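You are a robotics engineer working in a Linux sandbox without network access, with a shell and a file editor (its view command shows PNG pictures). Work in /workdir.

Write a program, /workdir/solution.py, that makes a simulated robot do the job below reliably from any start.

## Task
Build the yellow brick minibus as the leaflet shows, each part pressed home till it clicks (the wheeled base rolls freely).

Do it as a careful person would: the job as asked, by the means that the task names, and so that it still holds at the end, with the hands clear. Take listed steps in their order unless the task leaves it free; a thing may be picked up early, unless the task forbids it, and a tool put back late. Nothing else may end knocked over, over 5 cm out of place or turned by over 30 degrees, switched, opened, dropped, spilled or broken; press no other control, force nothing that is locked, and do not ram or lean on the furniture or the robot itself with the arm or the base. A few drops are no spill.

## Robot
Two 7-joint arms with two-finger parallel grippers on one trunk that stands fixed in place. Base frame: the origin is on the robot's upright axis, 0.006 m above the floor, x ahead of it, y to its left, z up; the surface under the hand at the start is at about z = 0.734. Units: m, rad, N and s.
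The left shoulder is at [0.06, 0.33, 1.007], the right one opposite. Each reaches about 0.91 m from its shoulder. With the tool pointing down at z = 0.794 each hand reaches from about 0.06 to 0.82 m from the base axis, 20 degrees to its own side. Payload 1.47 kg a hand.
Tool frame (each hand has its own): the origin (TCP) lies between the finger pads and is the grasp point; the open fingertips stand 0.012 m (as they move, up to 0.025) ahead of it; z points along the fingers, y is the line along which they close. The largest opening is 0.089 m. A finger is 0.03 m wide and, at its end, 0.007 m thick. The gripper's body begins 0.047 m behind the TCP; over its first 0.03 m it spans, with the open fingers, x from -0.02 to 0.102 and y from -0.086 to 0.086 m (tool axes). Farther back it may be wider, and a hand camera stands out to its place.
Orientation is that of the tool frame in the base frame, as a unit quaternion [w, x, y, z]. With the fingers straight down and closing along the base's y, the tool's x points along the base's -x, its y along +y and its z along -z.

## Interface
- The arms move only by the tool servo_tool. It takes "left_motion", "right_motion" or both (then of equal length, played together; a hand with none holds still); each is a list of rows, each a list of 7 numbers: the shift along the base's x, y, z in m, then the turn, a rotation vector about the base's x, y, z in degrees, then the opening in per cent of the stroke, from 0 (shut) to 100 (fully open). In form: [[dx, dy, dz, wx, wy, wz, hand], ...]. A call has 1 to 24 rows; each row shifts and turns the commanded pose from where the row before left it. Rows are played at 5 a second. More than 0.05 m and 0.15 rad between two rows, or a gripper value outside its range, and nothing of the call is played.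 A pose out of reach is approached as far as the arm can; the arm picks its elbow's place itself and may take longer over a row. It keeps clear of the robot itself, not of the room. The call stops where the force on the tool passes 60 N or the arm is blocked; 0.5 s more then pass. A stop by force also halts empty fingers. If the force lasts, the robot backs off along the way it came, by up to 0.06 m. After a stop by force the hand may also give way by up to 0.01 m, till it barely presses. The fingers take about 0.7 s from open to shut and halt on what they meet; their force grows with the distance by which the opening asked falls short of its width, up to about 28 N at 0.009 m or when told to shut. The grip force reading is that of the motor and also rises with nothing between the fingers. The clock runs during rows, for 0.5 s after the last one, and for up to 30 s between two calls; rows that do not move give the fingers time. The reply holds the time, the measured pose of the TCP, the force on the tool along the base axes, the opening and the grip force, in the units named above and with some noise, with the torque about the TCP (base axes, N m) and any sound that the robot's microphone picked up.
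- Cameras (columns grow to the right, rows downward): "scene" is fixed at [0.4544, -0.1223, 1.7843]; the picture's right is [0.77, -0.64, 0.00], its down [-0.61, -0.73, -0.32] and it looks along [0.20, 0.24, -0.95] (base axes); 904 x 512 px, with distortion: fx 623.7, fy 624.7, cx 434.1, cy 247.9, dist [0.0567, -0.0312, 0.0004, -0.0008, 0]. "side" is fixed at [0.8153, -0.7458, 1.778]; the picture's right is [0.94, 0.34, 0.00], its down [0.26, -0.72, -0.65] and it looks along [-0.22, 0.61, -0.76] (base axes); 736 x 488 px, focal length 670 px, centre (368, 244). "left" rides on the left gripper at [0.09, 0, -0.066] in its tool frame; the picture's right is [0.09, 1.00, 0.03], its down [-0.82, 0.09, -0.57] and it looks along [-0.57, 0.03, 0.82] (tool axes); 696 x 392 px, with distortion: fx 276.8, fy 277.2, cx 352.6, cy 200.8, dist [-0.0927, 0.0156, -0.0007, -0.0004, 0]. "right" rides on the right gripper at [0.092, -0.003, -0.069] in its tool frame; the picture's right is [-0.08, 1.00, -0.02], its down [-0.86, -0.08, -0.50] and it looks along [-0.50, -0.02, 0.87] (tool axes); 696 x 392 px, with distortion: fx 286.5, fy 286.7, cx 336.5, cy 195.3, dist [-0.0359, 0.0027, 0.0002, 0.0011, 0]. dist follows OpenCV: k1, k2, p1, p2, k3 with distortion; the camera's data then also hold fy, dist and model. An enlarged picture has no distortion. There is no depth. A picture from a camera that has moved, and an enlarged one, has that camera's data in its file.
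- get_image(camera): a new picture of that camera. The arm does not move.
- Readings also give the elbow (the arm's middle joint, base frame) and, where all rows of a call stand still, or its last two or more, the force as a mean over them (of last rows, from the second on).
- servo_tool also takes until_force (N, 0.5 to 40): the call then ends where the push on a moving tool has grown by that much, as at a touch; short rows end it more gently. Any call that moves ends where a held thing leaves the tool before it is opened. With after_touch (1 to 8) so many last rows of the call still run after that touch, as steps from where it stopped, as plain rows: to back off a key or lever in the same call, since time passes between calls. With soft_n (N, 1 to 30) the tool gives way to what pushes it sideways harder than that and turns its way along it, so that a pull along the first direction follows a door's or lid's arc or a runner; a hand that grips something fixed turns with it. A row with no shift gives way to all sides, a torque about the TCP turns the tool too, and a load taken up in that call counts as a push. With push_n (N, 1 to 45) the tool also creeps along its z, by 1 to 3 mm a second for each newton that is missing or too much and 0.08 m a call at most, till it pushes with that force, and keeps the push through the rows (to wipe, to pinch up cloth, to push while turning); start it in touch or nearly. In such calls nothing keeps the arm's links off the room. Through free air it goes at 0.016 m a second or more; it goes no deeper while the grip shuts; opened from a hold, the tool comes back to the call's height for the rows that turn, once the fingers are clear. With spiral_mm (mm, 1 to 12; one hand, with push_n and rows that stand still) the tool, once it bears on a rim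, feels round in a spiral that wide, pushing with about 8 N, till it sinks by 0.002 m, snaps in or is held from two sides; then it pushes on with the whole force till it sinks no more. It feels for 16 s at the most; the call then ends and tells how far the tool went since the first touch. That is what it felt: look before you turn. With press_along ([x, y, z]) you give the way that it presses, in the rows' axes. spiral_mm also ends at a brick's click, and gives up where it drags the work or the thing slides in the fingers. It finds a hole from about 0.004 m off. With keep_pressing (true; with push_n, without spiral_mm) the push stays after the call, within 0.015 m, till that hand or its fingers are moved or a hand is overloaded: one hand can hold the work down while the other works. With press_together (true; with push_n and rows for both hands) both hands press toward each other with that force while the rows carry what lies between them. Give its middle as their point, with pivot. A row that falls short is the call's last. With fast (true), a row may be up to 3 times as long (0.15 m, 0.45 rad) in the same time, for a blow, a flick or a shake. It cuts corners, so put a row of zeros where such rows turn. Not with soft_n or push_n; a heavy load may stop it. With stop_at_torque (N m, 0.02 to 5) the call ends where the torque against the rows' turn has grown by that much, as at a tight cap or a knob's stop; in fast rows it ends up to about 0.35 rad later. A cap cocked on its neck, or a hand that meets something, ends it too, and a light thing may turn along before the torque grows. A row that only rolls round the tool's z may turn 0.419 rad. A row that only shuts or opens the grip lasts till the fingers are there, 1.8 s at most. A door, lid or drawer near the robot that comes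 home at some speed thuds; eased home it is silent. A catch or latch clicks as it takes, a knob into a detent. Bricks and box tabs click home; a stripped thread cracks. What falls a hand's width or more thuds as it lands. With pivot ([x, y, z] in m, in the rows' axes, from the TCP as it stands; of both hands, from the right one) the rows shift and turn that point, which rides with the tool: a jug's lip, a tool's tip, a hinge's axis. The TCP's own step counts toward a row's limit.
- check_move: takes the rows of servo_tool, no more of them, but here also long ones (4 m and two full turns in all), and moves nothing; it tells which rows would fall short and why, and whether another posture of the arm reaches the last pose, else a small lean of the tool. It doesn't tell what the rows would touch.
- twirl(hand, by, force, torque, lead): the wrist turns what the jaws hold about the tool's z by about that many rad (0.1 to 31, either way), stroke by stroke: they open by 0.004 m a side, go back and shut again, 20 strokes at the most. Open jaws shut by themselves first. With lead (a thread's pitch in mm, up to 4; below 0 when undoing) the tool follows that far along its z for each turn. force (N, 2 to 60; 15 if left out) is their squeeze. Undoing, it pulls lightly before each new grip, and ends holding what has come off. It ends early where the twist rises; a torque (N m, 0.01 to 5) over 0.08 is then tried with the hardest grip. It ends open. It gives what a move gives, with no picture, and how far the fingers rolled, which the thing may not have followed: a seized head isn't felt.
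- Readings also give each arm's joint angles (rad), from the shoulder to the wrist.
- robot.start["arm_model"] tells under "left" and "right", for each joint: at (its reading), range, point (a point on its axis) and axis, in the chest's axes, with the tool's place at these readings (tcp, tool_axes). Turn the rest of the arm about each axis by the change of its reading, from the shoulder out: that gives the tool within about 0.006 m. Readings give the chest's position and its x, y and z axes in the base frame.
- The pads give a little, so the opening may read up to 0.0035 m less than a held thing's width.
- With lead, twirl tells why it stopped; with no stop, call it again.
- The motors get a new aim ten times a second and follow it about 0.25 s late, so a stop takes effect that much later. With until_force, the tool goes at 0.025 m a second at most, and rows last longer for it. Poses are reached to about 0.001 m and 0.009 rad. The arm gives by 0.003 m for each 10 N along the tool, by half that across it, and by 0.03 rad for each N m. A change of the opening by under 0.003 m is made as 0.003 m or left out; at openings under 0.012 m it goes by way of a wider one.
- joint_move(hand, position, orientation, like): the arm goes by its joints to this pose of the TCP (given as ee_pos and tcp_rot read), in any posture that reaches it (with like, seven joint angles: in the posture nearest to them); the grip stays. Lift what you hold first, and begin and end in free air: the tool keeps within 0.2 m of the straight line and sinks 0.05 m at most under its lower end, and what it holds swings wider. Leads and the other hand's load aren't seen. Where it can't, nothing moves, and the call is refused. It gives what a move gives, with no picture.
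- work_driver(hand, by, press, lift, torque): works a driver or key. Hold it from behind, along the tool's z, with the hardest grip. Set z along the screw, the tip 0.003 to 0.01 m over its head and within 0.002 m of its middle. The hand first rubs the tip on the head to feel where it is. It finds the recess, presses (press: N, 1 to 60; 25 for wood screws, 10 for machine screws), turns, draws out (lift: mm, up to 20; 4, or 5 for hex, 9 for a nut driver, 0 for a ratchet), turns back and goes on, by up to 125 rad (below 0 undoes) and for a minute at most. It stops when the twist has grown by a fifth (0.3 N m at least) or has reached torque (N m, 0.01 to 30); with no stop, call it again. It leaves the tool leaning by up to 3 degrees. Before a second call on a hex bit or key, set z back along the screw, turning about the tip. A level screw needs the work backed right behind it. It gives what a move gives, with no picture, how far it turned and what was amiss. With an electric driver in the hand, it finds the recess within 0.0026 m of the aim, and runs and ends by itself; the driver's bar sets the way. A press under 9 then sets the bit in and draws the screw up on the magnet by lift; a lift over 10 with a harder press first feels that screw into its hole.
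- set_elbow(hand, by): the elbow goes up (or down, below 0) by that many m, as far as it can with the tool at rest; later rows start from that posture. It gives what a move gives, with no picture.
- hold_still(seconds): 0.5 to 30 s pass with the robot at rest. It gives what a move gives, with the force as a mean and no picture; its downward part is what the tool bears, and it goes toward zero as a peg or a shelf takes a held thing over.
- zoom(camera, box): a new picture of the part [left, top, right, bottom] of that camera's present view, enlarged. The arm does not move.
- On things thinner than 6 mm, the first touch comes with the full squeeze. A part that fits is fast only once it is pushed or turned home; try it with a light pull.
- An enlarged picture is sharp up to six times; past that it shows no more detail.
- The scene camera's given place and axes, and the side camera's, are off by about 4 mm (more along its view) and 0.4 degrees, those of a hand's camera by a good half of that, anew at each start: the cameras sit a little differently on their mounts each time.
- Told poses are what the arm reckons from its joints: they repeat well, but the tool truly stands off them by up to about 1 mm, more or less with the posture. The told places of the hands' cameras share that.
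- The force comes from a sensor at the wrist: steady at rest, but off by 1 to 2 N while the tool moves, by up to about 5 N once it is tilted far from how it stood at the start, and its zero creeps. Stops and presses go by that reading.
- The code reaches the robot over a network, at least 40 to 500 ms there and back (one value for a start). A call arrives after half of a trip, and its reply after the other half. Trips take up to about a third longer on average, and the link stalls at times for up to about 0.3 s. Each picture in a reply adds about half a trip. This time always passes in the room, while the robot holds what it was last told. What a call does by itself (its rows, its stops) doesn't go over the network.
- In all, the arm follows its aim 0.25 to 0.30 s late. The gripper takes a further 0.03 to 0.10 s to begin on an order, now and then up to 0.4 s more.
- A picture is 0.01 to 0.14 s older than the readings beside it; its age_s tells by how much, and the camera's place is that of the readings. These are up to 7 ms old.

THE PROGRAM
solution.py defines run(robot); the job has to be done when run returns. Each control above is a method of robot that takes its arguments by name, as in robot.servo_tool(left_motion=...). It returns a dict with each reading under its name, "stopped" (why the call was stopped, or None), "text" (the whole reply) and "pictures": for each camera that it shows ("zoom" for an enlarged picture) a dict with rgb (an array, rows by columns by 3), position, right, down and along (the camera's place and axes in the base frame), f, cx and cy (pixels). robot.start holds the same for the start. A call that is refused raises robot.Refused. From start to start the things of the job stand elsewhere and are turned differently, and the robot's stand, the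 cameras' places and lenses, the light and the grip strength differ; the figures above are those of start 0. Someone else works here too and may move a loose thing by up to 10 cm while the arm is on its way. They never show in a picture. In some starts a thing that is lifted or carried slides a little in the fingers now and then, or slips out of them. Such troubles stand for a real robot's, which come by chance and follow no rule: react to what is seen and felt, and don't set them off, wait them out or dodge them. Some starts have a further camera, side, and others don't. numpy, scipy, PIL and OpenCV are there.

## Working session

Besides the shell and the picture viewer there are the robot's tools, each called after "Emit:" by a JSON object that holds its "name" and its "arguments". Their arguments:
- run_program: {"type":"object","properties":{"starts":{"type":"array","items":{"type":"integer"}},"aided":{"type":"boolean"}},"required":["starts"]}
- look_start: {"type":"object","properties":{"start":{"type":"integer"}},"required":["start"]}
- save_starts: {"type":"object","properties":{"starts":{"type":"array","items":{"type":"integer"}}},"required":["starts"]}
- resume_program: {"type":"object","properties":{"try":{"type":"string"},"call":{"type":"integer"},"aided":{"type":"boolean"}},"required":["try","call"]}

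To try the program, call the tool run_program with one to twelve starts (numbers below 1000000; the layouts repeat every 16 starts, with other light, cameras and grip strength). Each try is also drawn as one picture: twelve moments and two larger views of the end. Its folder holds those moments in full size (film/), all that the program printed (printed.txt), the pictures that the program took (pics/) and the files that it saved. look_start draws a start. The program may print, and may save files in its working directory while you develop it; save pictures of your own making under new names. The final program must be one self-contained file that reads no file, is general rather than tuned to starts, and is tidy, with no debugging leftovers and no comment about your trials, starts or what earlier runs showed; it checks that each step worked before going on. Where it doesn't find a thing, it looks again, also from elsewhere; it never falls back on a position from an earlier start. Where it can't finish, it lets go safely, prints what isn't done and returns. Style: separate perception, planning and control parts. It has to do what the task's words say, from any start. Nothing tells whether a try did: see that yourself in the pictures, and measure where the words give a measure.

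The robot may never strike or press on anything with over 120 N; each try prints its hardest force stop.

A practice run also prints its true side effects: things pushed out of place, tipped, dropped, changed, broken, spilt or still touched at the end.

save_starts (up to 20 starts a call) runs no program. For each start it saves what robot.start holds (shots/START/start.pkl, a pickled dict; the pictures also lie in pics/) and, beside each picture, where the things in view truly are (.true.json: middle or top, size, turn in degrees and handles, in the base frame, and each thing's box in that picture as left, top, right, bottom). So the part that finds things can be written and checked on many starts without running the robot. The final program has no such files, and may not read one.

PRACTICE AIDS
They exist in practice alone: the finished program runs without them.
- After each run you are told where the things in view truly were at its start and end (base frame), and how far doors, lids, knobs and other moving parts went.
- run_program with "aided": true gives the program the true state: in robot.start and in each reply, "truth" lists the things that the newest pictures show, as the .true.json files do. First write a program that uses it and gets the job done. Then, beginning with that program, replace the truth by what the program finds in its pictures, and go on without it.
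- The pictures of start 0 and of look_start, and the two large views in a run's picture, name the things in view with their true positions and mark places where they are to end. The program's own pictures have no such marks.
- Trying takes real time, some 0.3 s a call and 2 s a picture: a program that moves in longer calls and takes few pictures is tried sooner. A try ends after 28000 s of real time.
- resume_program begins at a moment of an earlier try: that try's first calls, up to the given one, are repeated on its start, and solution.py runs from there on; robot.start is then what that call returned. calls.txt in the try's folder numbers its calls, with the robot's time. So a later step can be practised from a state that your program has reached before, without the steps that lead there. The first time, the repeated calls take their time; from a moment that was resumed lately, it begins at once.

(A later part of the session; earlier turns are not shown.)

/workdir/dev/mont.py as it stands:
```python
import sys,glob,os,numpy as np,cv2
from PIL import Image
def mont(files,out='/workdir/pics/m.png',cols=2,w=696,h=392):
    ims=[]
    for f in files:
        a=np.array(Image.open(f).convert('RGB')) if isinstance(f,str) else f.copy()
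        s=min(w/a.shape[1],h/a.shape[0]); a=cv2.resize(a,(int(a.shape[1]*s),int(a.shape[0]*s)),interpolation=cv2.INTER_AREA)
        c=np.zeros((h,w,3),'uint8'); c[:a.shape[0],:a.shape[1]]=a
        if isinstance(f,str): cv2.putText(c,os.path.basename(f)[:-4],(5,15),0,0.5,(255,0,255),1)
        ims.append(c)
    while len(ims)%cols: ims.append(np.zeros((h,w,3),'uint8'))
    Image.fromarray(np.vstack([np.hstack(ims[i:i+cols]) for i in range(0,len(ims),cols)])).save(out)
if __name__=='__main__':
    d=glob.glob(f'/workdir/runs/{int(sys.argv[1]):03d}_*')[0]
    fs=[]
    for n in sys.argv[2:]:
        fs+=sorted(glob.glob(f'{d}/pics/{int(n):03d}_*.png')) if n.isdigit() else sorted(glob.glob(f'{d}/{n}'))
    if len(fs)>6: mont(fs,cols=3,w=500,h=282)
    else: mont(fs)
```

```bash
cd /workdir && cat dev/p7_job.py; cat dev/dbg.py; cat dev/slip.py
```

```text
# ======================================================================================
# The job
# ======================================================================================

ATTEMPTS = 7
NUDGES = 0.6 * MM * np.array([0 * X, 0 * X, 0 * X, X, Y, -X, -Y, 0 * X])
CAUGHT = 3.6 * MM       # over its seat: a part that stands lower has the studs in its mouth
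FLUSH = 1.8 * MM


class Builder(Workshop):
    """Goes through the leaflet."""

    def __init__(self, robot):
        super().__init__(robot)
        self.prepared = False

    # ---- one step

    def brace(self, arm):
        """Holds the front of the bus down with shut fingers."""
        world = self.world
        self.helper, arm.opening = arm, 0
        self.travel(arm, raised(plan_brace(world, arm.shoulder), 0.025))
        self.see_bus(arm.look_at(apply(world.bus, 1.1 * bus_shape(world.built).points)), arm.screens)
        goal = plan_brace(world, arm.shoulder)
        arm.move(raised(goal, 8 * MM), 0.01)
        if not arm.feel(raised(goal, -6 * MM)) or abs(arm.tool[2, 3] - goal[2, 3]) > 5 * MM:
            raise Setback("the fingers did not come to rest on the bus")
        arm.play([arm.stroke(2.5 * MM)] * 2)

    def end_brace(self):
        helper, self.helper = self.helper, None
        if helper:
            helper.relax()
            helper.move(raised(helper.tool, 0.03), 0.01)
            self.park(helper)

    def sight(self, arm, step, slack=0.3):
        """Measures the held part and the bus in one picture; gives the part's offset from its seat."""
        world, tool = self.world, arm.tool
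        guess, seat = tool @ arm.load.pose, world.bus @ step.seat
        points = shape_of(step.kind).points
        picture = arm.look_at(np.vstack([apply(guess, 1.3 * points), apply(seat, 1.3 * points),
                                         around(seat[:3, 3] - step.kind.half[2] * Z, 0.03 + 0.03 * slack, 0.005)]))
        part, quality = follow_held(picture, step.kind, guess, tool, arm.screens + bodies(world.built, world.bus))
        if quality < FAINT_MATCH:
            raise Setback(f"the {step.kind.name} does not show in the hand")
        arm.load.pose = inverse(tool) @ part
        self.see_bus(picture, arm.screens + [solid.moved(part) for solid in bulk_of(step.kind)], slack)
        return seat_offset(step, world.bus, part)

    def set_on(self, arm, step):
        """Sets the held part on so that the studs enter it, and presses it as hard as the hold allows.

        A part that stays on top of the studs is lifted and aimed anew: rubbing it would only roll the base.
        """
        world, clicks = self.world, self.link.clicks + 1

        def seating():
            plan = plan_seating(world, step, arm.shoulder, inverse(arm.load.pose), round(arm.width, 3), 0.7 * MM)
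            if plan.cost > 3 * REGRASP_COST:
                raise Setback(f"the {step.kind.name} sits badly in the fingers")
            return plan

        def goal(shift):
            return world.bus @ pose(shift) @ seat @ inverse(arm.load.pose)

        seat, sidestep = seating().seat, plan_sidestep(step, world.built)
        foot = (world.bus @ seat)[2, 3] - step.kind.half[2]
        clear = max(0.0, world.skyline(world.bus[:3, 3], world.bus[:3, 3]) - foot) + 0.015
        self.carry(arm, world.bus @ pose(sidestep + clear * Z) @ seat)
        if tips_bus(step):
            self.brace(self.other(arm))
        if length(self.sight(arm, step, 1.0)[:2] - sidestep[:2]) > 1.5 * MM:
            seating()
            arm.move(goal(sidestep + (clear - 4 * MM) * Z))
        if arm.feel(goal(sidestep + (STUD_HEIGHT + 5 * MM) * Z), 4, 5 * MM):
            raise Setback(f"the {step.kind.name} met something on its way down")
        for number, nudge in enumerate(NUDGES):
            force = seating().force
            arm.move(goal(nudge + (STUD_HEIGHT + 3 * MM) * Z))
            bus_came_along = self.sight(arm, step)[2] < CAUGHT
            arm.alight(goal(nudge + (CAUGHT - 0.4 * MM - 4 * MM * bus_came_along) * Z))
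            height = self.sight(arm, step)[2]
            if height < STUD_HEIGHT + 1.5 * MM * (number == 2) or bus_came_along:
                part = arm.tool @ arm.load.pose
                arm.press(apply(world.bus, np.minimum(bearing_point(step), [AXLE - 4 * MM, 1, 1])), force, clicks)
                arm.load.pose = inverse(arm.tool) @ part
                if self.link.clicks >= clicks or height < CAUGHT or self.sight(arm, step)[2] < CAUGHT:
                    arm.let_go(RELEASE_GAP)
                    return
            else:
                arm.relax()
        arm.move(goal(sidestep + clear * Z), 5 * MM)
        raise Setback(f"the {step.kind.name} does not find its studs")

    def inspect(self, arm, steps):
        """Looks at the bus with the hand as it stands; gives what shows at the seats of these steps."""
        world = self.world
        new = tuple(step for step in steps if step not in world.built)
        if arm.opening < STROKE:
            arm.grip(STROKE)
        picture = arm.look_at(apply(world.bus, 1.1 * bus_shape(world.built + new).points))
        self.see_bus(picture, arm.screens + bodies(new, raised(world.bus, STUD_HEIGHT)))
        return [track_seated(picture, step, world.built, world.bus, arm.screens) for step in steps]

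    def press_home(self, arm, step):
        """Presses with the shut fingers on a part that stands on its studs, till it clicks."""
        world = self.world
        arm.grip(0)
        if tips_bus(step) and not self.helper:
            self.travel(arm, raised(plan_thumb(world, step, arm.shoulder), 0.03))
            self.brace(self.other(arm))
        goal = plan_thumb(world, step, arm.shoulder)
        self.travel(arm, raised(goal, 0.012))
        if not arm.feel(raised(goal, -4 * MM)):
            raise Setback(f"the fingers missed the {step.kind.name}")
        arm.press(apply(arm.tool, fingertip(0) * Z), 14 + 5 * len(bearing_studs(step)), self.link.clicks + 1)
        arm.move(raised(arm.tool, 0.04), 0.015)

    def finish(self, arm, step):
        """Sees to it that a part that was set on has clicked and sits flush; tells whether it does."""
        world = self.world
        for presses in range(4):
            if presses:
                self.press_home(arm, step)
            part, = self.inspect(arm, [step])
            if part.quality < FAINT_MATCH:
                raise Setback(f"the {step.kind.name} is not on its studs")
            offset = seat_offset(step, world.bus, part.pose)
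            if length(offset[:2]) > (1.2 if offset[2] > CAUGHT - 0.4 * MM else 2.5) * MM:
                break
            if offset[2] < FLUSH and (self.link.clicks > len(world.built) or presses >= 2):
                world.built += (step,)
                return True
        world.loose.append(part)
        return False

    def view_step(self, step, angle=0.0):
        """Brings a hand that can press on this step's part over the bus; gives its arm."""
        sides = [side for side in self.arms if is_at_rear(self.world, self.shoulders[side]) or not tips_bus(step)]
        return self.view(apply(self.world.bus, step.seat[2, 3] * Z), 0.2, angle, sides)

    def build_next(self):
        """Does the leaflet's next step; its part may stand on its studs already."""
        world = self.world
        step = world.steps_left()[0]
        for thing in world.in_the_way():
            if thing.kind is step.kind and length(seat_offset(step, world.bus, thing.pose)[:3]) < 5 * MM:
                world.loose.remove(thing)
                self.finish(self.view_step(step), step)
                self.end_brace()
        for _ in range(3):
            if step not in world.built:
                arm = self.fetch(step)
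                self.set_on(arm, step)
                self.finish(arm, step)
                self.end_brace()
        if step not in world.built:
            raise Setback(f"the {step.kind.name} does not go home")
        print(f"The {step.title} is on.")

    def make_fast(self):
        """Presses the uppermost parts again if one of them was heard to pop out."""
        world = self.world
        for step in reversed(uppermost(world.built)):
            if self.link.clicks < len(world.built):
                arm = self.view_step(step)
                if self.inspect(arm, [step])[0].quality < FAINT_MATCH:
                    raise Setback(f"the {step.title} has come off")
                self.press_home(arm, step)
                self.end_brace()
        self.link.clicks = len(world.built)

    def check_bus(self):
        """Looks the bus over from two sides: for a part that stands on its studs, and for one that has come off."""
        world = self.world
        steps = uppermost(world.built) + world.steps_left()[:1]
        parts = {}
        for angle in (-45 * DEG, 45 * DEG):
            for step, part in zip(steps, self.inspect(self.view_step(steps[-1], angle), steps)):
                if step not in parts or part.quality > parts[step].quality:
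                    parts[step] = Thing(step.kind, inverse(world.bus) @ part.pose, part.quality)
        standing = [step for step in world.steps_left()[:1] if parts[step].quality > CLEAR_MATCH]
        for step in uppermost(world.built + tuple(standing)):
            part = parts[step]
            gap = length(seat_offset(step, np.eye(4), part.pose)[:3]) if part.quality > FAINT_MATCH else np.inf
            unexplained = self.link.clicks < len(world.built) or not world.steps_left()
            if step in world.built and gap > FLUSH and unexplained:
                world.built = tuple(other for other in world.built if other is not step)
                self.link.clicks = len(world.built)
            if step not in world.built and part.quality > FAIR_MATCH:
                world.loose.append(Thing(step.kind, world.bus @ part.pose))

    # ---- the whole

    def free_hands(self):
        """Leaves a held part on its studs or else puts it down, and takes both hands off the bus."""
        world = self.world
        for arm, step in itertools.product(self.arms.values(), world.steps_left()[:1]):
            if arm.load and length(seat_offset(step, world.bus, arm.tool @ arm.load.pose)[:3]) < 6 * MM:
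                arm.let_go(RELEASE_GAP)
        self.end_brace()
        for arm in self.arms.values():
            if arm.load:
                self.set_aside(arm, next((step for step in world.steps_left()[:1] if step.kind is arm.load.kind), None))

    def regroup(self, attempt):
        """Frees the hands and looks at everything anew, each time from another side."""
        near = min((arm.tool[:3, 3] for arm in self.arms.values()), key=lambda place: place[2])
        self.free_hands()
        self.survey()
        if self.prepared:
            self.check_bus()
            self.search(near, (0, 70, -70)[(attempt - 1) % 3] * DEG)

    def persist(self, task, *arguments):
        """Does a task, regrouping after each setback."""
        for attempt in range(ATTEMPTS):
            try:
                if attempt:
                    self.regroup(attempt)
                return task(*arguments)
            except (Setback, ValueError, LookupError) as setback:
                print(f"Setback: {setback}.")
        raise Setback("too many setbacks in a row")

    def place_base(self):
        self.set_aside(self.take(self.approach([Thing(BASE, self.world.bus)], None)))

    def choose_rear(self):
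        """The bare base has two like ends; the rear is the one beside the arm that fetches the rear window."""
        world = self.world
        kind = next(step.kind for step in LEAFLET if tips_bus(step))
        pick = None if world.built else plan_pick(world, [t for t in world.loose if t.kind is kind], self.shoulders)
        if pick and not is_at_rear(world, self.shoulders[pick.side]):
            world.bus = world.bus @ BASE.likenesses[1]

    def advance(self):
        """Builds the next step; with the last one on, looks the bus over."""
        if not self.world.in_the_way():
            self.make_fast()
        if self.world.steps_left():
            self.build_next()
        if not self.world.steps_left():
            self.make_fast()
            self.check_bus()

    def work(self):
        self.persist(self.survey)
        self.persist(self.place_base)
        for arm in sorted(self.arms.values(), key=lambda arm: arm.parked):
            self.persist(self.calibrate, arm)
        self.persist(self.align_scene)
        self.persist(self.survey)
        self.choose_rear()
        self.prepared = True
        for _ in range(2 * len(LEAFLET)):
            if self.world.steps_left():
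                self.persist(self.advance)

    def withdraw(self):
        """Lets go of what is held and takes the hands clear."""
        for task in [self.free_hands] + [partial(self.park, arm) for arm in self.arms.values()]:
            try:
                task()
            except Setback as setback:
                print(f"Setback: {setback}.")


def run(robot):
    builder = Builder(robot)
    try:
        builder.work()
    except Setback as setback:
        print(f"Giving up: {setback}.")
    builder.withdraw()
    left = [step.title for step in builder.world.steps_left()]
    print(f"Not done: {', '.join(left)}." if left else "The minibus is built.")


# ---------------- development wrapper ----------------
import pickle, time as _time, traceback
np.set_printoptions(precision=2, suppress=True, linewidth=220)
_S = dict(n=0, t=0, log=[], fits=[], states={}, depth=0, truth=None)
def _tw(T):
    v = to_twist(T); return f'{(v[:3]*1000).round(2)}{(v[3:]/DEG).round(2)}'
def _ps(T): return f'{(T[:3,3]*1000).round(1)} h{heading(T)/DEG:.1f} t{np.degrees(np.arccos(min(1,abs(T[2,2])))):.1f}'
def _p(*a): print(f"{_S['n']:3d} {_S['t']:5.0f}", *a)
class _Rec:
    def __init__(s, r): s.r = r; s.start = r.start; s.Refused = r.Refused
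    def __getattr__(s, name):
        def call(**k):
            _S['n'] += 1
            try: rep = getattr(s.r, name)(**k)
            except s.r.Refused as e:
                _p('REFUSED', name, e); _S['log'].append((name, k, str(e))); raise
            _S['t'] = rep.get('time_s', _S['t'])
            for c in rep.get('pictures', {}).values(): c['n'] = _S['n']
            _S['log'].append((name, k, {a: ({c: {x: y for x, y in d.items() if x != 'rgb'} for c, d in b.items()} if a == 'pictures' else b) for a, b in rep.items()}))
            ex = [l for l in rep['text'].split('\n') if l.startswith('heard') or 'first touch' in l]
            st = rep.get('stopped')
            if ex or st and 'as much as was asked' not in st: _p('   !', ex, st)
            return rep
        return call
def _wrap(owner, name, after=None, before=None):
    g = globals(); f = g[name] if owner is None else getattr(owner, name)
    def w(*a, **k):
        if before: before(*a, **k)
        r = f(*a, **k)
        if after: after(r, *a, **k)
        return r
    if owner is None: g[name] = w
    else: setattr(owner, name, w)
_wrap(Picture, '__init__', lambda r, s, d, m: setattr(s, 'n', d.get('n', 0)))
_wrap(Setback, '__init__', lambda r, s, *a: _p('SETBACK', *a))
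def _a(r, pics, kinds, *a, **k):
    _p('  detect', [f'{t.kind.name[:9]} {t.quality:.2f}' + '' * 0 + ('' if t.upright else ' LYING') for t in r])
    for p in pics: _S['fits'].append((p.n, p.pose, [(t.kind.name, t.pose, t.quality) for t in r]))
_wrap(None, 'detect', _a)
for _f in ('follow_bus',): _wrap(None, _f, lambda r, p, steps, *a, **k: (_S['fits'].append((p.n, p.pose, [([LEAFLET.index(s) for s in steps], *r)])), _S.update(qb=r[1])))
_wrap(None, 'follow_held', lambda r, p, kind, *a, **k: (_S['fits'].append((p.n, p.pose, [(kind.name, *r)])), _S.update(qh=r[1])))
_wrap(None, 'solve_mount', lambda r, s: _p('  mount', _tw(r[0]), 'base', _ps(r[1]), 'misfit', round(r[2], 2), len(s)))
_wrap(None, 'plan_pick', lambda r, *a, **k: _S.get('mute') or _p('  pick', r and f'{r.side} cost {r.cost:.1f} direct {r.direct} w {r.grasp.width*1000:.0f} open {r.opening*1000:.0f} at {_ps(r.thing.pose)} grasp {_ps(r.grasp.tool)}'))
def _o(v): return f'{(v[:3]*1000).round(2)}{(v[3:]/DEG).round(1)}'
def _a(r, b, arm, step, *a, **k):
    _p(f"  sight q {_S['qh']:.2f} {_S['qb']:.2f} off", _o(seat_offset(step, b.world.bus, arm.tool @ arm.load.pose)), 'dheld', _o(difference(_S['held'], arm.load.pose)), 'bus', _ps(b.world.bus), 'F', arm.wrench[:3])
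_wrap(Builder, 'sight', _a, lambda b, arm, *a: _S.update(held=arm.load.pose))
_wrap(None, 'track_seated', lambda r, p, step, built, bus, *a: (_S['fits'].append((p.n, p.pose, [(step.kind.name, r.pose, r.quality)])), _p(f"  SEATED q {r.quality:.2f} {_S['qb']:.2f}", _o(seat_offset(step, bus, r.pose)), 'bus', _ps(bus), step.title)))
_wrap(Workshop, 'close_look', lambda r, b, arm, t: _p(f'  close {r.quality:.2f}', _o(difference(t.pose, r.pose)), 'up', r.pose[2, :3]))
_wrap(None, 'plan_staging', lambda r, *a: (_S.update(mute=0), _p('  staging', _ps(r), 'up', r[2, :3])), lambda *a: _S.update(mute=1))
_wrap(Arm, 'swing', None, lambda s, goal, like: like is FOLDED or _p('  SWING', s.side, _ps(goal), like))
_wrap(Builder, 'check_bus', lambda r, b: _p('  CHECKED', len(b.world.built), 'clicks', b.link.clicks, 'missing', [k.name for k in b.world.missing()]))
_wrap(Arm, 'press', lambda r, *a, **k: _S.update(pr=None), lambda s, point, most, c: (_S.update(pr=s.tool), _p('  PRESS', most)))
_wrap(Arm, 'play', lambda r, s, steps, **k: _S.get('pr') is not None and _p('     press', (np.sum(steps, 0) / ([MM]*3+[DEG]*3)).round(1), (difference(_S['pr'], s.tool) / ([MM]*3+[DEG]*3)).round(1), s.wrench))
def _snap(b):
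    w = b.world
    _S['states'][_S['n']] = dict(table=w.table, bus=w.bus, built=len(w.built), loose=[(t.kind.name, t.pose) for t in w.loose], trays=[(t.pose, t.half) for t in w.trays],
        leaflet=[(s.normals, s.offsets) for s in w.leaflet], bare=w.bare, room=w.room, scene=b.scene.mount, arms={k: (a.camera.mount, a.opening, a.parked, a.bracket) for k, a in b.arms.items()})
def _restore(b):
    s = _S['resume']['state']; w = b.world; K = {st.kind.name: st.kind for st in LEAFLET}
    w.table, w.bus, w.built, w.bare, w.room, b.scene.mount = s['table'], s['bus'], LEAFLET[:s['built']], s['bare'], s['room'], s['scene']
    w.loose = [Thing(K[n], p) for n, p in s['loose']]; w.trays = [Tray(*t) for t in s['trays']]; w.leaflet = [Solid(*t) for t in s['leaflet']]
    b.link.clicks = s['built']
    for k, a in b.arms.items(): a.camera.mount, a.opening, a.parked, a.bracket = s['arms'][k][:4]; a.aim = a.tool
_work = Builder.work
def _resumed(b):
    _restore(b); b.prepared = True
    while b.world.steps_left() and len(b.world.built) < _S.get('until', 99): b.persist(b.advance)
Builder.work = lambda b: _resumed(b) if _S.get('resume', {}).get('state') else _work(b)
_wrap(Builder, 'build_next', None, lambda b: (_snap(b), _p('STEP', LEAFLET.index(b.world.steps_left()[0]), b.world.steps_left()[0].title)))
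_wrap(Workshop, 'take', lambda r, b, pick: _p('  took w', round(b.arms[pick.side].width*1000, 1), 'err', _tw(inverse(pick.tool) @ b.arms[pick.side].tool), 'F', b.arms[pick.side].wrench[:3]))
_wrap(Builder, 'brace', lambda r, b, arm: _p('  braced', _S['qb'], _tw(inverse(plan_brace(b.world, arm.shoulder)) @ arm.tool), arm.wrench[:3]))
_wrap(None, 'find_bus', lambda r, *a, **k: _p('  find_bus', r[1], r[0] is not None and _ps(r[0])))
_run = run
def run(robot):
    t = _time.time(); c = _time.process_time(); rec = _Rec(robot)
    if 'resume' in _S:
        R = _S['resume']; rec.start = {**R['start'], **robot.start, 'pictures': R['start']['pictures']}
    try: globals().get('experiment', _run)(rec)
    except Exception: print(traceback.format_exc()[-900:])
    pickle.dump(({k: v for k, v in robot.start.items()}, _S['log'], _S['fits'], _S['states']), open('log.pkl', 'wb'))
    robot.get_image(camera='scene')
    print('real', round(_time.time() - t), 'cpu', round(_time.process_time() - c))
    print(' ' * 2600)
# simulated slips
_S.update(slip=None, slips=0)
def _bc(b, arm, place):
    if 'rng' not in _S: _S['rng'] = np.random.default_rng(int(b.link.start['pictures']['scene']['position'][0] * 1e5) + _S.get('seed', 0))
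    go = arm.load.kind is not BASE and _S['rng'].random() < _S.get('p', 0.4) and _S.get('last') != len(b.world.built)
    way = length((place @ inverse(arm.load.pose))[:2, 3] - arm.tool[:2, 3]) + 0.06 + max(0, b.world.skyline(place[:3, 3], arm.tool[:3, 3]) - b.world.table - 0.046)
    _S['slip'] = _S['rng'].uniform(0.03, way + 0.02) if go else None
    _S['b'] = b
_wrap(Workshop, 'carry', lambda *a: _S.update(slip=None), _bc)
_call = Link.call
def _slipcall(s, name, **k):
    if name != 'servo_tool' or _S['slip'] is None: return _call(s, name, **k)
    key = [x for x in k if 'motion' in x][0]; rows = k[key]; side = key.split('_')[0]; arm = _S['b'].arms[side]
    if not arm.load: return _call(s, name, **k)
    d = np.cumsum(length(np.array(rows)[:, :3]))
    if d[-1] < _S['slip'] - 0.025: _S['slip'] -= d[-1]; return _call(s, name, **k)
    n = min(len(rows) - 1, int(np.searchsorted(d, _S['slip']))); _S['slip'] = None; _S['last'] = len(_S['b'].world.built)
    wide = min(100, 100 * (arm.width + 0.005) / STROKE)
    _call(s, name, **{key: rows[:n] + [r[:6] + [wide] for r in rows[n:n + 1]]})
    rep = _call(s, name, **{key: [[0] * 7]}); rep['stopped'] = 'slip'
    _p('DROP', arm.load.kind.name, _ps(arm.tool), 'w', arm.width, 'rel bus', (apply(inverse(_S['b'].world.bus), arm.tool[:3, 3]) * 1000).round())
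    return rep
Link.call = _slipcall
```

```bash
cd /workdir && sed -n 108,175p dev/p4_plan.py; cat dev/ov.py dev/t_lib.py dev/farm.py dev/sm.py
```

```text
@lru_cache(None)
def hand_points(inner, outer):
    """Points that fill the fingers, the gripper's body, its camera and the wrist (tool frame)."""
    def fill(low, high, step):
        return grid(*[np.linspace(a, b, int((b - a) / step) + 2) for a, b in zip(low, high)])

    body = [((-0.025, -0.086, -0.08), (0.025, 0.086, -0.047)), ((0.06, -0.025, -0.11), (0.12, 0.025, -0.047)),
            ((-0.06, -0.06, -0.25), (0.06, 0.06, -0.08))]
    steps = [7 * MM, 9 * MM, 15 * MM] * 2 + [0.04, 0.03, 0.07]
    return np.vstack([fill(*block, step) for block, step in zip(finger_blocks(inner, outer) + body, steps)])


def finger_screens(tool, opening):
    """The fingers as solids that hide things from the hand's camera, and the edges that sink into the pads."""
    spare = np.array([1.5 * MM, 0, 1.5 * MM])
    return [Solid.box(low - spare, high + spare).moved(tool)
            for low, high in finger_blocks(opening - 2 * MM, opening + 3 * MM)]


def clearance(points, solids):
    return min([solid.distance(points).min() for solid in solids], default=1.0)


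def bearing(shoulder, place):
    return np.arctan2(place[1] - shoulder[1], place[0] - shoulder[0])


def wrist_angle(shoulder, tool):
    """The hand's turn from the middle of its range, where its camera is on the far side."""
    return wrap(heading(tool) - bearing(shoulder, tool[:3, 3]))


def lean_of(tool):
    return np.arcsin(np.clip(tool[2, 0], -1, 1))


def hand_down(shoulder, place, angle=0.0, lean=0.0):
    """A tool pose at this wrist angle; a lean lifts the camera and tips the fingers toward it."""
    return pose(place, turn(Z * (bearing(shoulder, place) + angle)) @ POINT_DOWN @ turn(Y * lean))


def strain(shoulder, tool):
    """A cost that grows as the arm nears full stretch, or its wrist the trunk or the end of its range."""
    axis = tool[:3, 2]
    wrist = tool[:3, 3] - 0.247 * axis
    back = shoulder - wrist
    stretch = length(back - 0.076 * unit(back - axis * (back @ axis)))
    return (np.interp(stretch, [0.15, 0.22, 0.54, 0.595, 0.612, 0.62, 1], [IMPOSSIBLE, 0, 0, 1, 8, 100, 9000])
            + np.interp(wrist[0], [0.18, 0.26], [20, 0])
            + np.interp(abs(wrist_angle(shoulder, tool)) / DEG, [0, 95, 130, 145, 150], [0, 0.4, 2, 12, IMPOSSIBLE]))


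@dataclass(eq=False)
class Grasp:
    """A way to hold a part: the tool's pose in the part's frame and the width between the pads."""
    tool: np.ndarray
    width: float
    cost: float


def grasp_at(angle, offset, tip_height, width, cost, lean=0.0, roll=0.0):
    rotation = turn(Z * angle) @ turn(X * roll) @ POINT_DOWN @ turn(Y * lean)
    tips = turn(Z * angle) @ [offset + 6 * MM * np.tan(lean), 0, tip_height + PAD_HALF * abs(np.sin(lean))]
    return Grasp(pose(tips - fingertip(width) * rotation[:, 2], rotation), width, cost + 3 * abs(lean) + 40 * abs(roll))


"""ov.py RUN[_startN] n n ... [-r raw]: overlays of logged fits -> pics/m.png"""
from t_lib import *
def rundir(a): 
    p=a.split(':'); return sorted(glob.glob(f'/workdir/runs/{int(p[0]):03d}_start{p[1] if len(p)>1 else "*"}'))[0]
def getlog(d):
    start,log,fits=pickle.load(open(d+'/log.pkl','rb'))[:3]
    files=[f for f in sorted(glob.glob(d+'/pics/*.png'),key=lambda f:int(f.split('/')[-1].split('_')[0])) if not f.split('/')[-1].startswith('000')]
    ns=[i+1 for i,(n,k,r) in enumerate(log) if isinstance(r,dict) and r.get('pictures')]
    return start,log,fits,dict(zip(ns,files))
def getpic(files,fits,n):
    p=Picture(load(files[n]),np.eye(4))
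    for m,P,items in fits:
        if m==n: p.pose=P; p.eye=P[:3,3]
    return p
if __name__=='__main__':
    d=rundir(sys.argv[1]); start,log,fits,files=getlog(d); out=[]; K={k.name:k for k in KINDS}
    for n in [int(a) for a in sys.argv[2:] if a.isdigit()]:
        p=getpic(files,fits,n); its=[]
        for m,P,items in fits:
            if m==n and '-r' not in sys.argv: its+=[(shape_of(K[k]) if isinstance(k,str) else bus_shape(tuple(LEAFLET[i] for i in k)),T,f'{q:.2f}') for k,T,q in items]
        im=p.rgb.astype('uint8').copy()
        for it in its: overlay(p,[it],[o[0].solids[0].moved(o[1]) for o in its if o is not it and o[0] is not it[0]],im)
        cv2.putText(im,str(n),(5,18),0,0.6,(0,255,255),2); out.append(im)
    if len(out)>4: mont(out,cols=3,w=580,h=327)
    else: mont(out,cols=min(2,len(out)))
def getworld(a,n):
    st=pickle.load(open(rundir(a)+'/log.pkl','rb'))[3]; s=st[min(k for k in st if k>=n)]; K={k.name:k for k in KINDS}
    return World(s['table'],s['bus'],LEAFLET[:s['built']],[Thing(K[n],p) for n,p in s['loose']],[Tray(*t) for t in s['trays']],[Solid(*t) for t in s['leaflet']],s['bare'],s['room'])
SH={'left':np.array([.06,.33,1.007]),'right':np.array([.06,-.33,1.007])}
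import sys,glob,pickle,time,json
sys.path.insert(0,'/workdir/dev')
from mont import mont
for _f in sorted(glob.glob('/workdir/dev/p[0-9]_*.py')): exec(compile(open(_f).read(),_f,'exec'))
np.set_printoptions(precision=3,suppress=True,linewidth=200)
def kindof(n):
    if 'wheel' in n and 'base' not in n or 'tray' in n: return None
    return BASE if 'wheeled base' in n else SLOPE if 'slop' in n else ROUND if 'round' in n else YELLOW if 'yellow two' in n else WHITE if 'white two' in n else WIDE_WINDOW if 'one-by-four' in n else SMALL_WINDOW if 'one-by-two' in n else None
def true_things(T):
    o=[]
    for t in T:
        k=kindof(t['name'])
        if k: o.append(Thing(k,pose([*t['centre'][:2],t['foot_top_z'][1]-.0043-k.height/2],turn(Z*np.radians(t['yaw']-(90 if k is SLOPE else 0))))))
    return o
def overlay(pic,items,screens=(),im=None):
    im=pic.rgb.astype('uint8').copy() if im is None else im
    for it in items:
        sh,T,lab=(shape_of(it.kind),it.pose,f'{it.kind.name[:8]} {it.quality:.2f}') if isinstance(it,Thing) else it
        e=shown_edges(pic,sh,T,screens)
        for u,v in np.rint(pic.project(apply(T,e.points))).astype(int): im[v,u]=(255,0,255)
        u=pic.project(T[:3,3])
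        if lab and np.abs(u).max()<2000: cv2.putText(im,lab,(int(u[0])-30,int(u[1])-20),0,0.4,(0,255,255),1)
    return im
KINDS=[BASE,YELLOW,WHITE,SLOPE,WIDE_WINDOW,SMALL_WINDOW,ROUND]
def compare(found,true):
    for f in found:
        t=min(true,key=lambda t:length(t.position-f.position)); s=t.kind.symmetry
        print(f'  {f.kind.name[:12]:12} q {f.quality:.2f} e {f.evidence:5.2f}', 'OK ' if t.kind is f.kind and length(t.position-f.position)<.03 and f.upright else 'BAD', ((f.position-t.position)*1000).round(1), round(wrap((heading(f.pose)-heading(t.pose))*s)/s/DEG,1))
def undist(c,s=1):
    K=np.array([[c['f'],0,c['cx']-.5],[0,c.get('fy',c['f']),c['cy']-.5],[0,0,1]]); N=np.array([[c['f']*s,0,c['cx']*s-.5],[0,c['f']*s,c['cy']*s-.5],[0,0,1]])
    h,w=c['rgb'].shape[:2]; m=cv2.initUndistortRectifyMap(K,np.array(c.get('dist',np.zeros(5))),None,N,(int(w*s),int(h*s)),cv2.CV_32FC1)
    return dict(c,rgb=cv2.remap(c['rgb'],*m,cv2.INTER_CUBIC),f=c['f']*s,cx=c['cx']*s,cy=c['cy']*s)
def load(png):
    d=json.load(open(png[:-4]+'.json')); d['rgb']=cv2.imread(png)[...,::-1]; return d
def toolat(log,n,side):
    r=next(r for _,_,r in log[n-1::-1] if isinstance(r,dict) and side+'_tcp_rot' in r); w,x,y,z=r[side+'_tcp_rot']
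    return pose(r[side+'_ee_pos'],Rotation.from_quat([x,y,z,w]).as_matrix()), r[side+'_grip_width']
U=np.array([MM]*3+[DEG]*3)
def experiment(rec):
    b = Builder(rec); w = b.world
    rng = np.random.default_rng(int(rec.start['pictures']['scene']['position'][0] * 1e5)); K = int(rng.choice([0, 2, 4, 5, 6, 8])); _p('FARM', K)
    b.persist(b.survey); b.persist(b.place_base)
    for arm in sorted(b.arms.values(), key=lambda arm: arm.parked): b.persist(b.calibrate, arm)
    b.persist(b.align_scene); b.persist(b.survey); b.choose_rear(); b.prepared = True
    while len(w.built) < K: b.persist(b.advance)
    for i in range(7):
        if not w.loose: break
        t = w.loose[rng.integers(len(w.loose))]
        try:
            arm = b.take(b.approach([t], None)); part = arm.tool @ arm.load.pose
            if i < 2: xy = apply(w.bus, rng.uniform(-1, 1, 3) * [0.05, 0.02 + 0.02 * i, 0])[:2]
            elif i % 2 and w.loose: xy = min(w.loose, key=lambda o: length(o.position - t.position)).position[:2] + rng.uniform(-.015, .015, 2)
            else:
                tr = min(w.trays, key=lambda tr: length(tr.pose[:2, 3] - t.position[:2]))
                c = [apply(tr.pose, np.r_[tr.half * v, 0])[:2] for u in [rng.uniform(-.7, .7)] for v in ((1, u), (-1, u), (u, 1), (u, -1))]
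                xy = min(c, key=lambda p: p[0]) + rng.uniform(-.008, .014, 2)
            top = w.skyline(np.r_[xy, 0], np.r_[xy, 0], 0.1)
            b.carry(arm, pose([*xy, top + 0.012 + t.kind.half[2]], hand_down(arm.shoulder, np.r_[xy, 0], rng.uniform(-1, 1))[:3, :3] @ arm.load.pose[:3, :3]))
            arm.load = None; arm.grip(arm.width + 0.008); b.park(arm)
            p = np.r_[xy, w.table + 0.03]; b.scene.look_at(around(p, 0.11)); _snap(b); _p('DROPPED', t.kind.name, p)
            a = b.view(p, 0.24, 0.0); a.look_at(around(p, 0.11))
        except Setback:
            if t in w.loose: w.loose.remove(t)
            b.free_hands()
"""sm.py RUN [starts]: one line per step"""
import re,sys,glob
for d in sorted(glob.glob(f'/workdir/runs/{int(sys.argv[1]):03d}_start*')):
    if len(sys.argv)>2 and d.split('start')[-1] not in sys.argv[2:]: continue
    out=d.split('/')[-1]+':'; pk=''; F=0
    for l in open(d+'/printed.txt').read().split('\n'):
        w=l.split(); br=[b.split() for b in re.findall(r'\[(.*?)\]',l)]
        if 'STEP' in l: out+=f' |S{w[3]}@{w[0]}'
        elif ' pick ' in l and len(w)>5: pk=w[3][0]+w[5]+('' if w[7]=='True' else '*')
        elif ' took ' in l: out+=f' {pk}/w{float(w[4]):.0f}'
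        elif ' sight ' in l: out+='.'
        elif 'PRESS' in l: out+=f' P{float(w[-1]):.0f}'
        elif ' press ' in l and F: out+=f'={float(br[2][2]):.0f}'; F=0
        elif 'SEATED' in l: out+=f' g{float(br[0][2]):.1f}'+('' if float(w[4])>.5 else f'(q{w[4]})')
        elif ' ! ' in l:
            s=re.search(r"heard: ([^']*)",l); F='click' in l
            out+=(' C' if s and s[1]=='click' else f' <{s[1]}@{w[0]}>' if s else '')+('' if l.endswith('None') else f' <@{w[0]} {l[l.index("]")+2:][:75]}>')
        elif 'SETBACK' in l or 'REFUSED' in l or 'Error' in l or 'SWING' in l or 'DROP' in l or 'CHECKED' in l or l.startswith('Setback') and not l.startswith(('Setback: the','Setback: no ')) or l.startswith('The minibus') or l.startswith('real') or l.startswith('Not'): out+=' {'+' '.join(w)[:100]+'}'
    print(out)
```

```bash
cd /workdir && python3 dev/sm.py 26 | sed 's/ g-\?[0-9.]*\((q[0-9.-]*)\)\?//g' | cut -c1-260 | head -120
```

```text
026_start21: l8.2*/w64 l8.3*/w64 {74 136 DROPPED white brick [0.43 0.06 0.78]} l9.0*/w16 {88 161 DROPPED small window [0.39 0.1 0.78]} r8.4*/w32 {104 189 DROPPED orange round brick [ 0.54 -0.26 0.78]} r10.5*/w64 {118 216 DROPPED yellow brick [ 0.56 -0.26 0.78]
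026_start34: l9.3*/w64 |S0@63 r1.5/w64... P30. P54 C=33 |S1@102 l5.2/w64... P30 P54 C=34 |S2@140 r1.0/w64... P30 C=24 |S3@167 r7.5/w64... P30 P54 C=1 |S4@208 l1.9/w64... P28 C=16 r8.5*/w16 {255 405 DROPPED small window [0.46 0.03 0.78]} l8.5*/w16 {270 433 DROP
026_start39: l8.6*/w64 |S0@64 r0.8/w32... P31 C=26 |S1@88 l4.1/w64... P30 C=20 |S2@113 r0.8/w64... P30 C=21 |S3@138 r2.4/w64... P30 C=20 |S4@161 l2.0/w64... P28 C=17 |S5@194 l1.1/w32... P14... P14 C=11 r8.8*/w32 {238 402 DROPPED small window [0.46 0.08 0.77]} 
026_start46: l9.0*/w64 |S0@57 l1.0/w32..... P31 C=22 |S1@85 l2.1/w64... P30 C=25 |S2@109 l1.4/w64... P30 C=23 |S3@132 r6.7/w64... P30 C=26 r8.6*/w16 {170 294 DROPPED small window [0.46 0.02 0.77]} r9.2*/w15 <thud@183> {187 329 DROPPED wide window [0.45 0.06 0.
026_start49: l9.7*/w64 |S0@58 r1.2/w32..... P31 C=21 |S1@86 r1.6/w64... P30 C=18 r8.7*/w32 {123 208 DROPPED orange round brick [ 0.46 -0. 0.77]} r8.7*/w16 {137 235 DROPPED small window [0.49 0.03 0.77]} l8.4*/w15 {154 274 DROPPED wide window [0.53 0.38 0.77]} 
026_start52: l8.2*/w64 l8.9*/w64 {70 134 DROPPED wide window [ 0.48 -0.02 0.77]} r9.1*/w32 {84 158 DROPPED small window [ 0.49 -0.01 0.77]} r10.6*/w64 {99 183 DROPPED yellow brick [ 0.62 -0.25 0.77]} l8.8*/w64 {115 210 DROPPED yellow slope [0.69 0.33 0.77]} r9
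```

```bash
cd /workdir && cat dev/build.sh && bash dev/build.sh && tail -3 solution.py && grep -n "sight\|PRESS" runs/026_start39*/printed.txt | cut -c1-200 | tail -12
```

```text
#!/bin/bash
# build.sh [final]
cd /workdir; cat dev/p[0-9]_*.py > solution.py
[ "$1" = final ] || cat dev/dbg.py >> solution.py
python3 -c "import runpy; runpy.run_path('solution.py')" && wc -l solution.py
2054 solution.py
    robot.get_image(camera='scene')
    print('real', round(_time.time() - t), 'cpu', round(_time.process_time() - c))
    print(' ' * 2600)
94:177   308   sight q 0.68 0.70 off [ 0.86 -0.21 19.57][ 0.5 -0.2 -0.2] dheld [-0.24 -0.42  0.06][-0.2  0.2 -0. ] bus [447.4  33.4 769.9] h-90.6 t0.1 F [-0.3 -0.1 -0.3]
95:180   312   sight q 0.69 0.69 off [-0.68 -0.02  7.22][0.1 0.5 0.3] dheld [ 0.34 -0.18  0.11][0.1 0.4 0.1] bus [447.3  33.2 769.8] h-90.6 t0.0 F [0.1 0.3 0.1]
96:182   314   sight q 0.70 0.70 off [ 0.06 -0.06  3.2 ][ 0.1 -0.3 -0.1] dheld [-0.26  0.02 -0.38][0. 0. 0.] bus [447.3  33.2 769.9] h-90.6 t0.1 F [ 0.3 -0.3  3.3]
97:182   314   PRESS 28
111:204   350   sight q 0.71 0.74 off [ 0.05  0.12 58.31][ 0.3  0.  -0.3] dheld [ 0.38  0.34 -1.34][0.  0.2 0.2] bus [447.4  32.3 770.4] h-90.5 t0.2 F [ 0.2  0.3 -0.2]
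112:207   354   sight q 0.66 0.63 off [-0.23 -0.3   7.22][-0.1 -0.   0.4] dheld [-0.32  0.12  0.63][-0.1  0.2 -0.2] bus [447.5  32.1 770.2] h-90.5 t0.3 F [-0.2 -0.4  0.3]
113:209   356   sight q 0.67 0.64 off [0.98 0.63 3.79][ 0.2 -0.2  0.2] dheld [ 0.15 -0.09  0.26][-0.1  0.1 -0. ] bus [447.5  32.6 770.1] h-90.5 t0.3 F [-0.8 -0.1  5.3]
114:209   356   PRESS 14
118:213   360   sight q 0.67 0.62 off [0.99 0.7  3.86][ 0.6 -0.5  0.1] dheld [ 0.13 -0.38 -0.12][-0.3  0.4  0.1] bus [447.7  32.9 770.1] h-90.5 t0.3 F [ 0.4 -0.1  0.6]
119:215   362   sight q 0.68 0.64 off [0.45 0.21 7.14][0.  0.1 0.2] dheld [ 0.03  0.34 -0.26][-0.1 -0.1 -0.1] bus [447.7  32.7 770.1] h-90.5 t0.3 F [ 0.3  0.  -0.1]
120:217   364   sight q 0.68 0.65 off [ 0.06 -0.44  2.7 ][0.2 0.1 0. ] dheld [-0.08 -0.39 -0.14][0.1 0.  0.2] bus [447.5  32.9 770.3] h-90.6 t0.3 F [-0.8  0.   3.5]
121:217   364   PRESS 14
```

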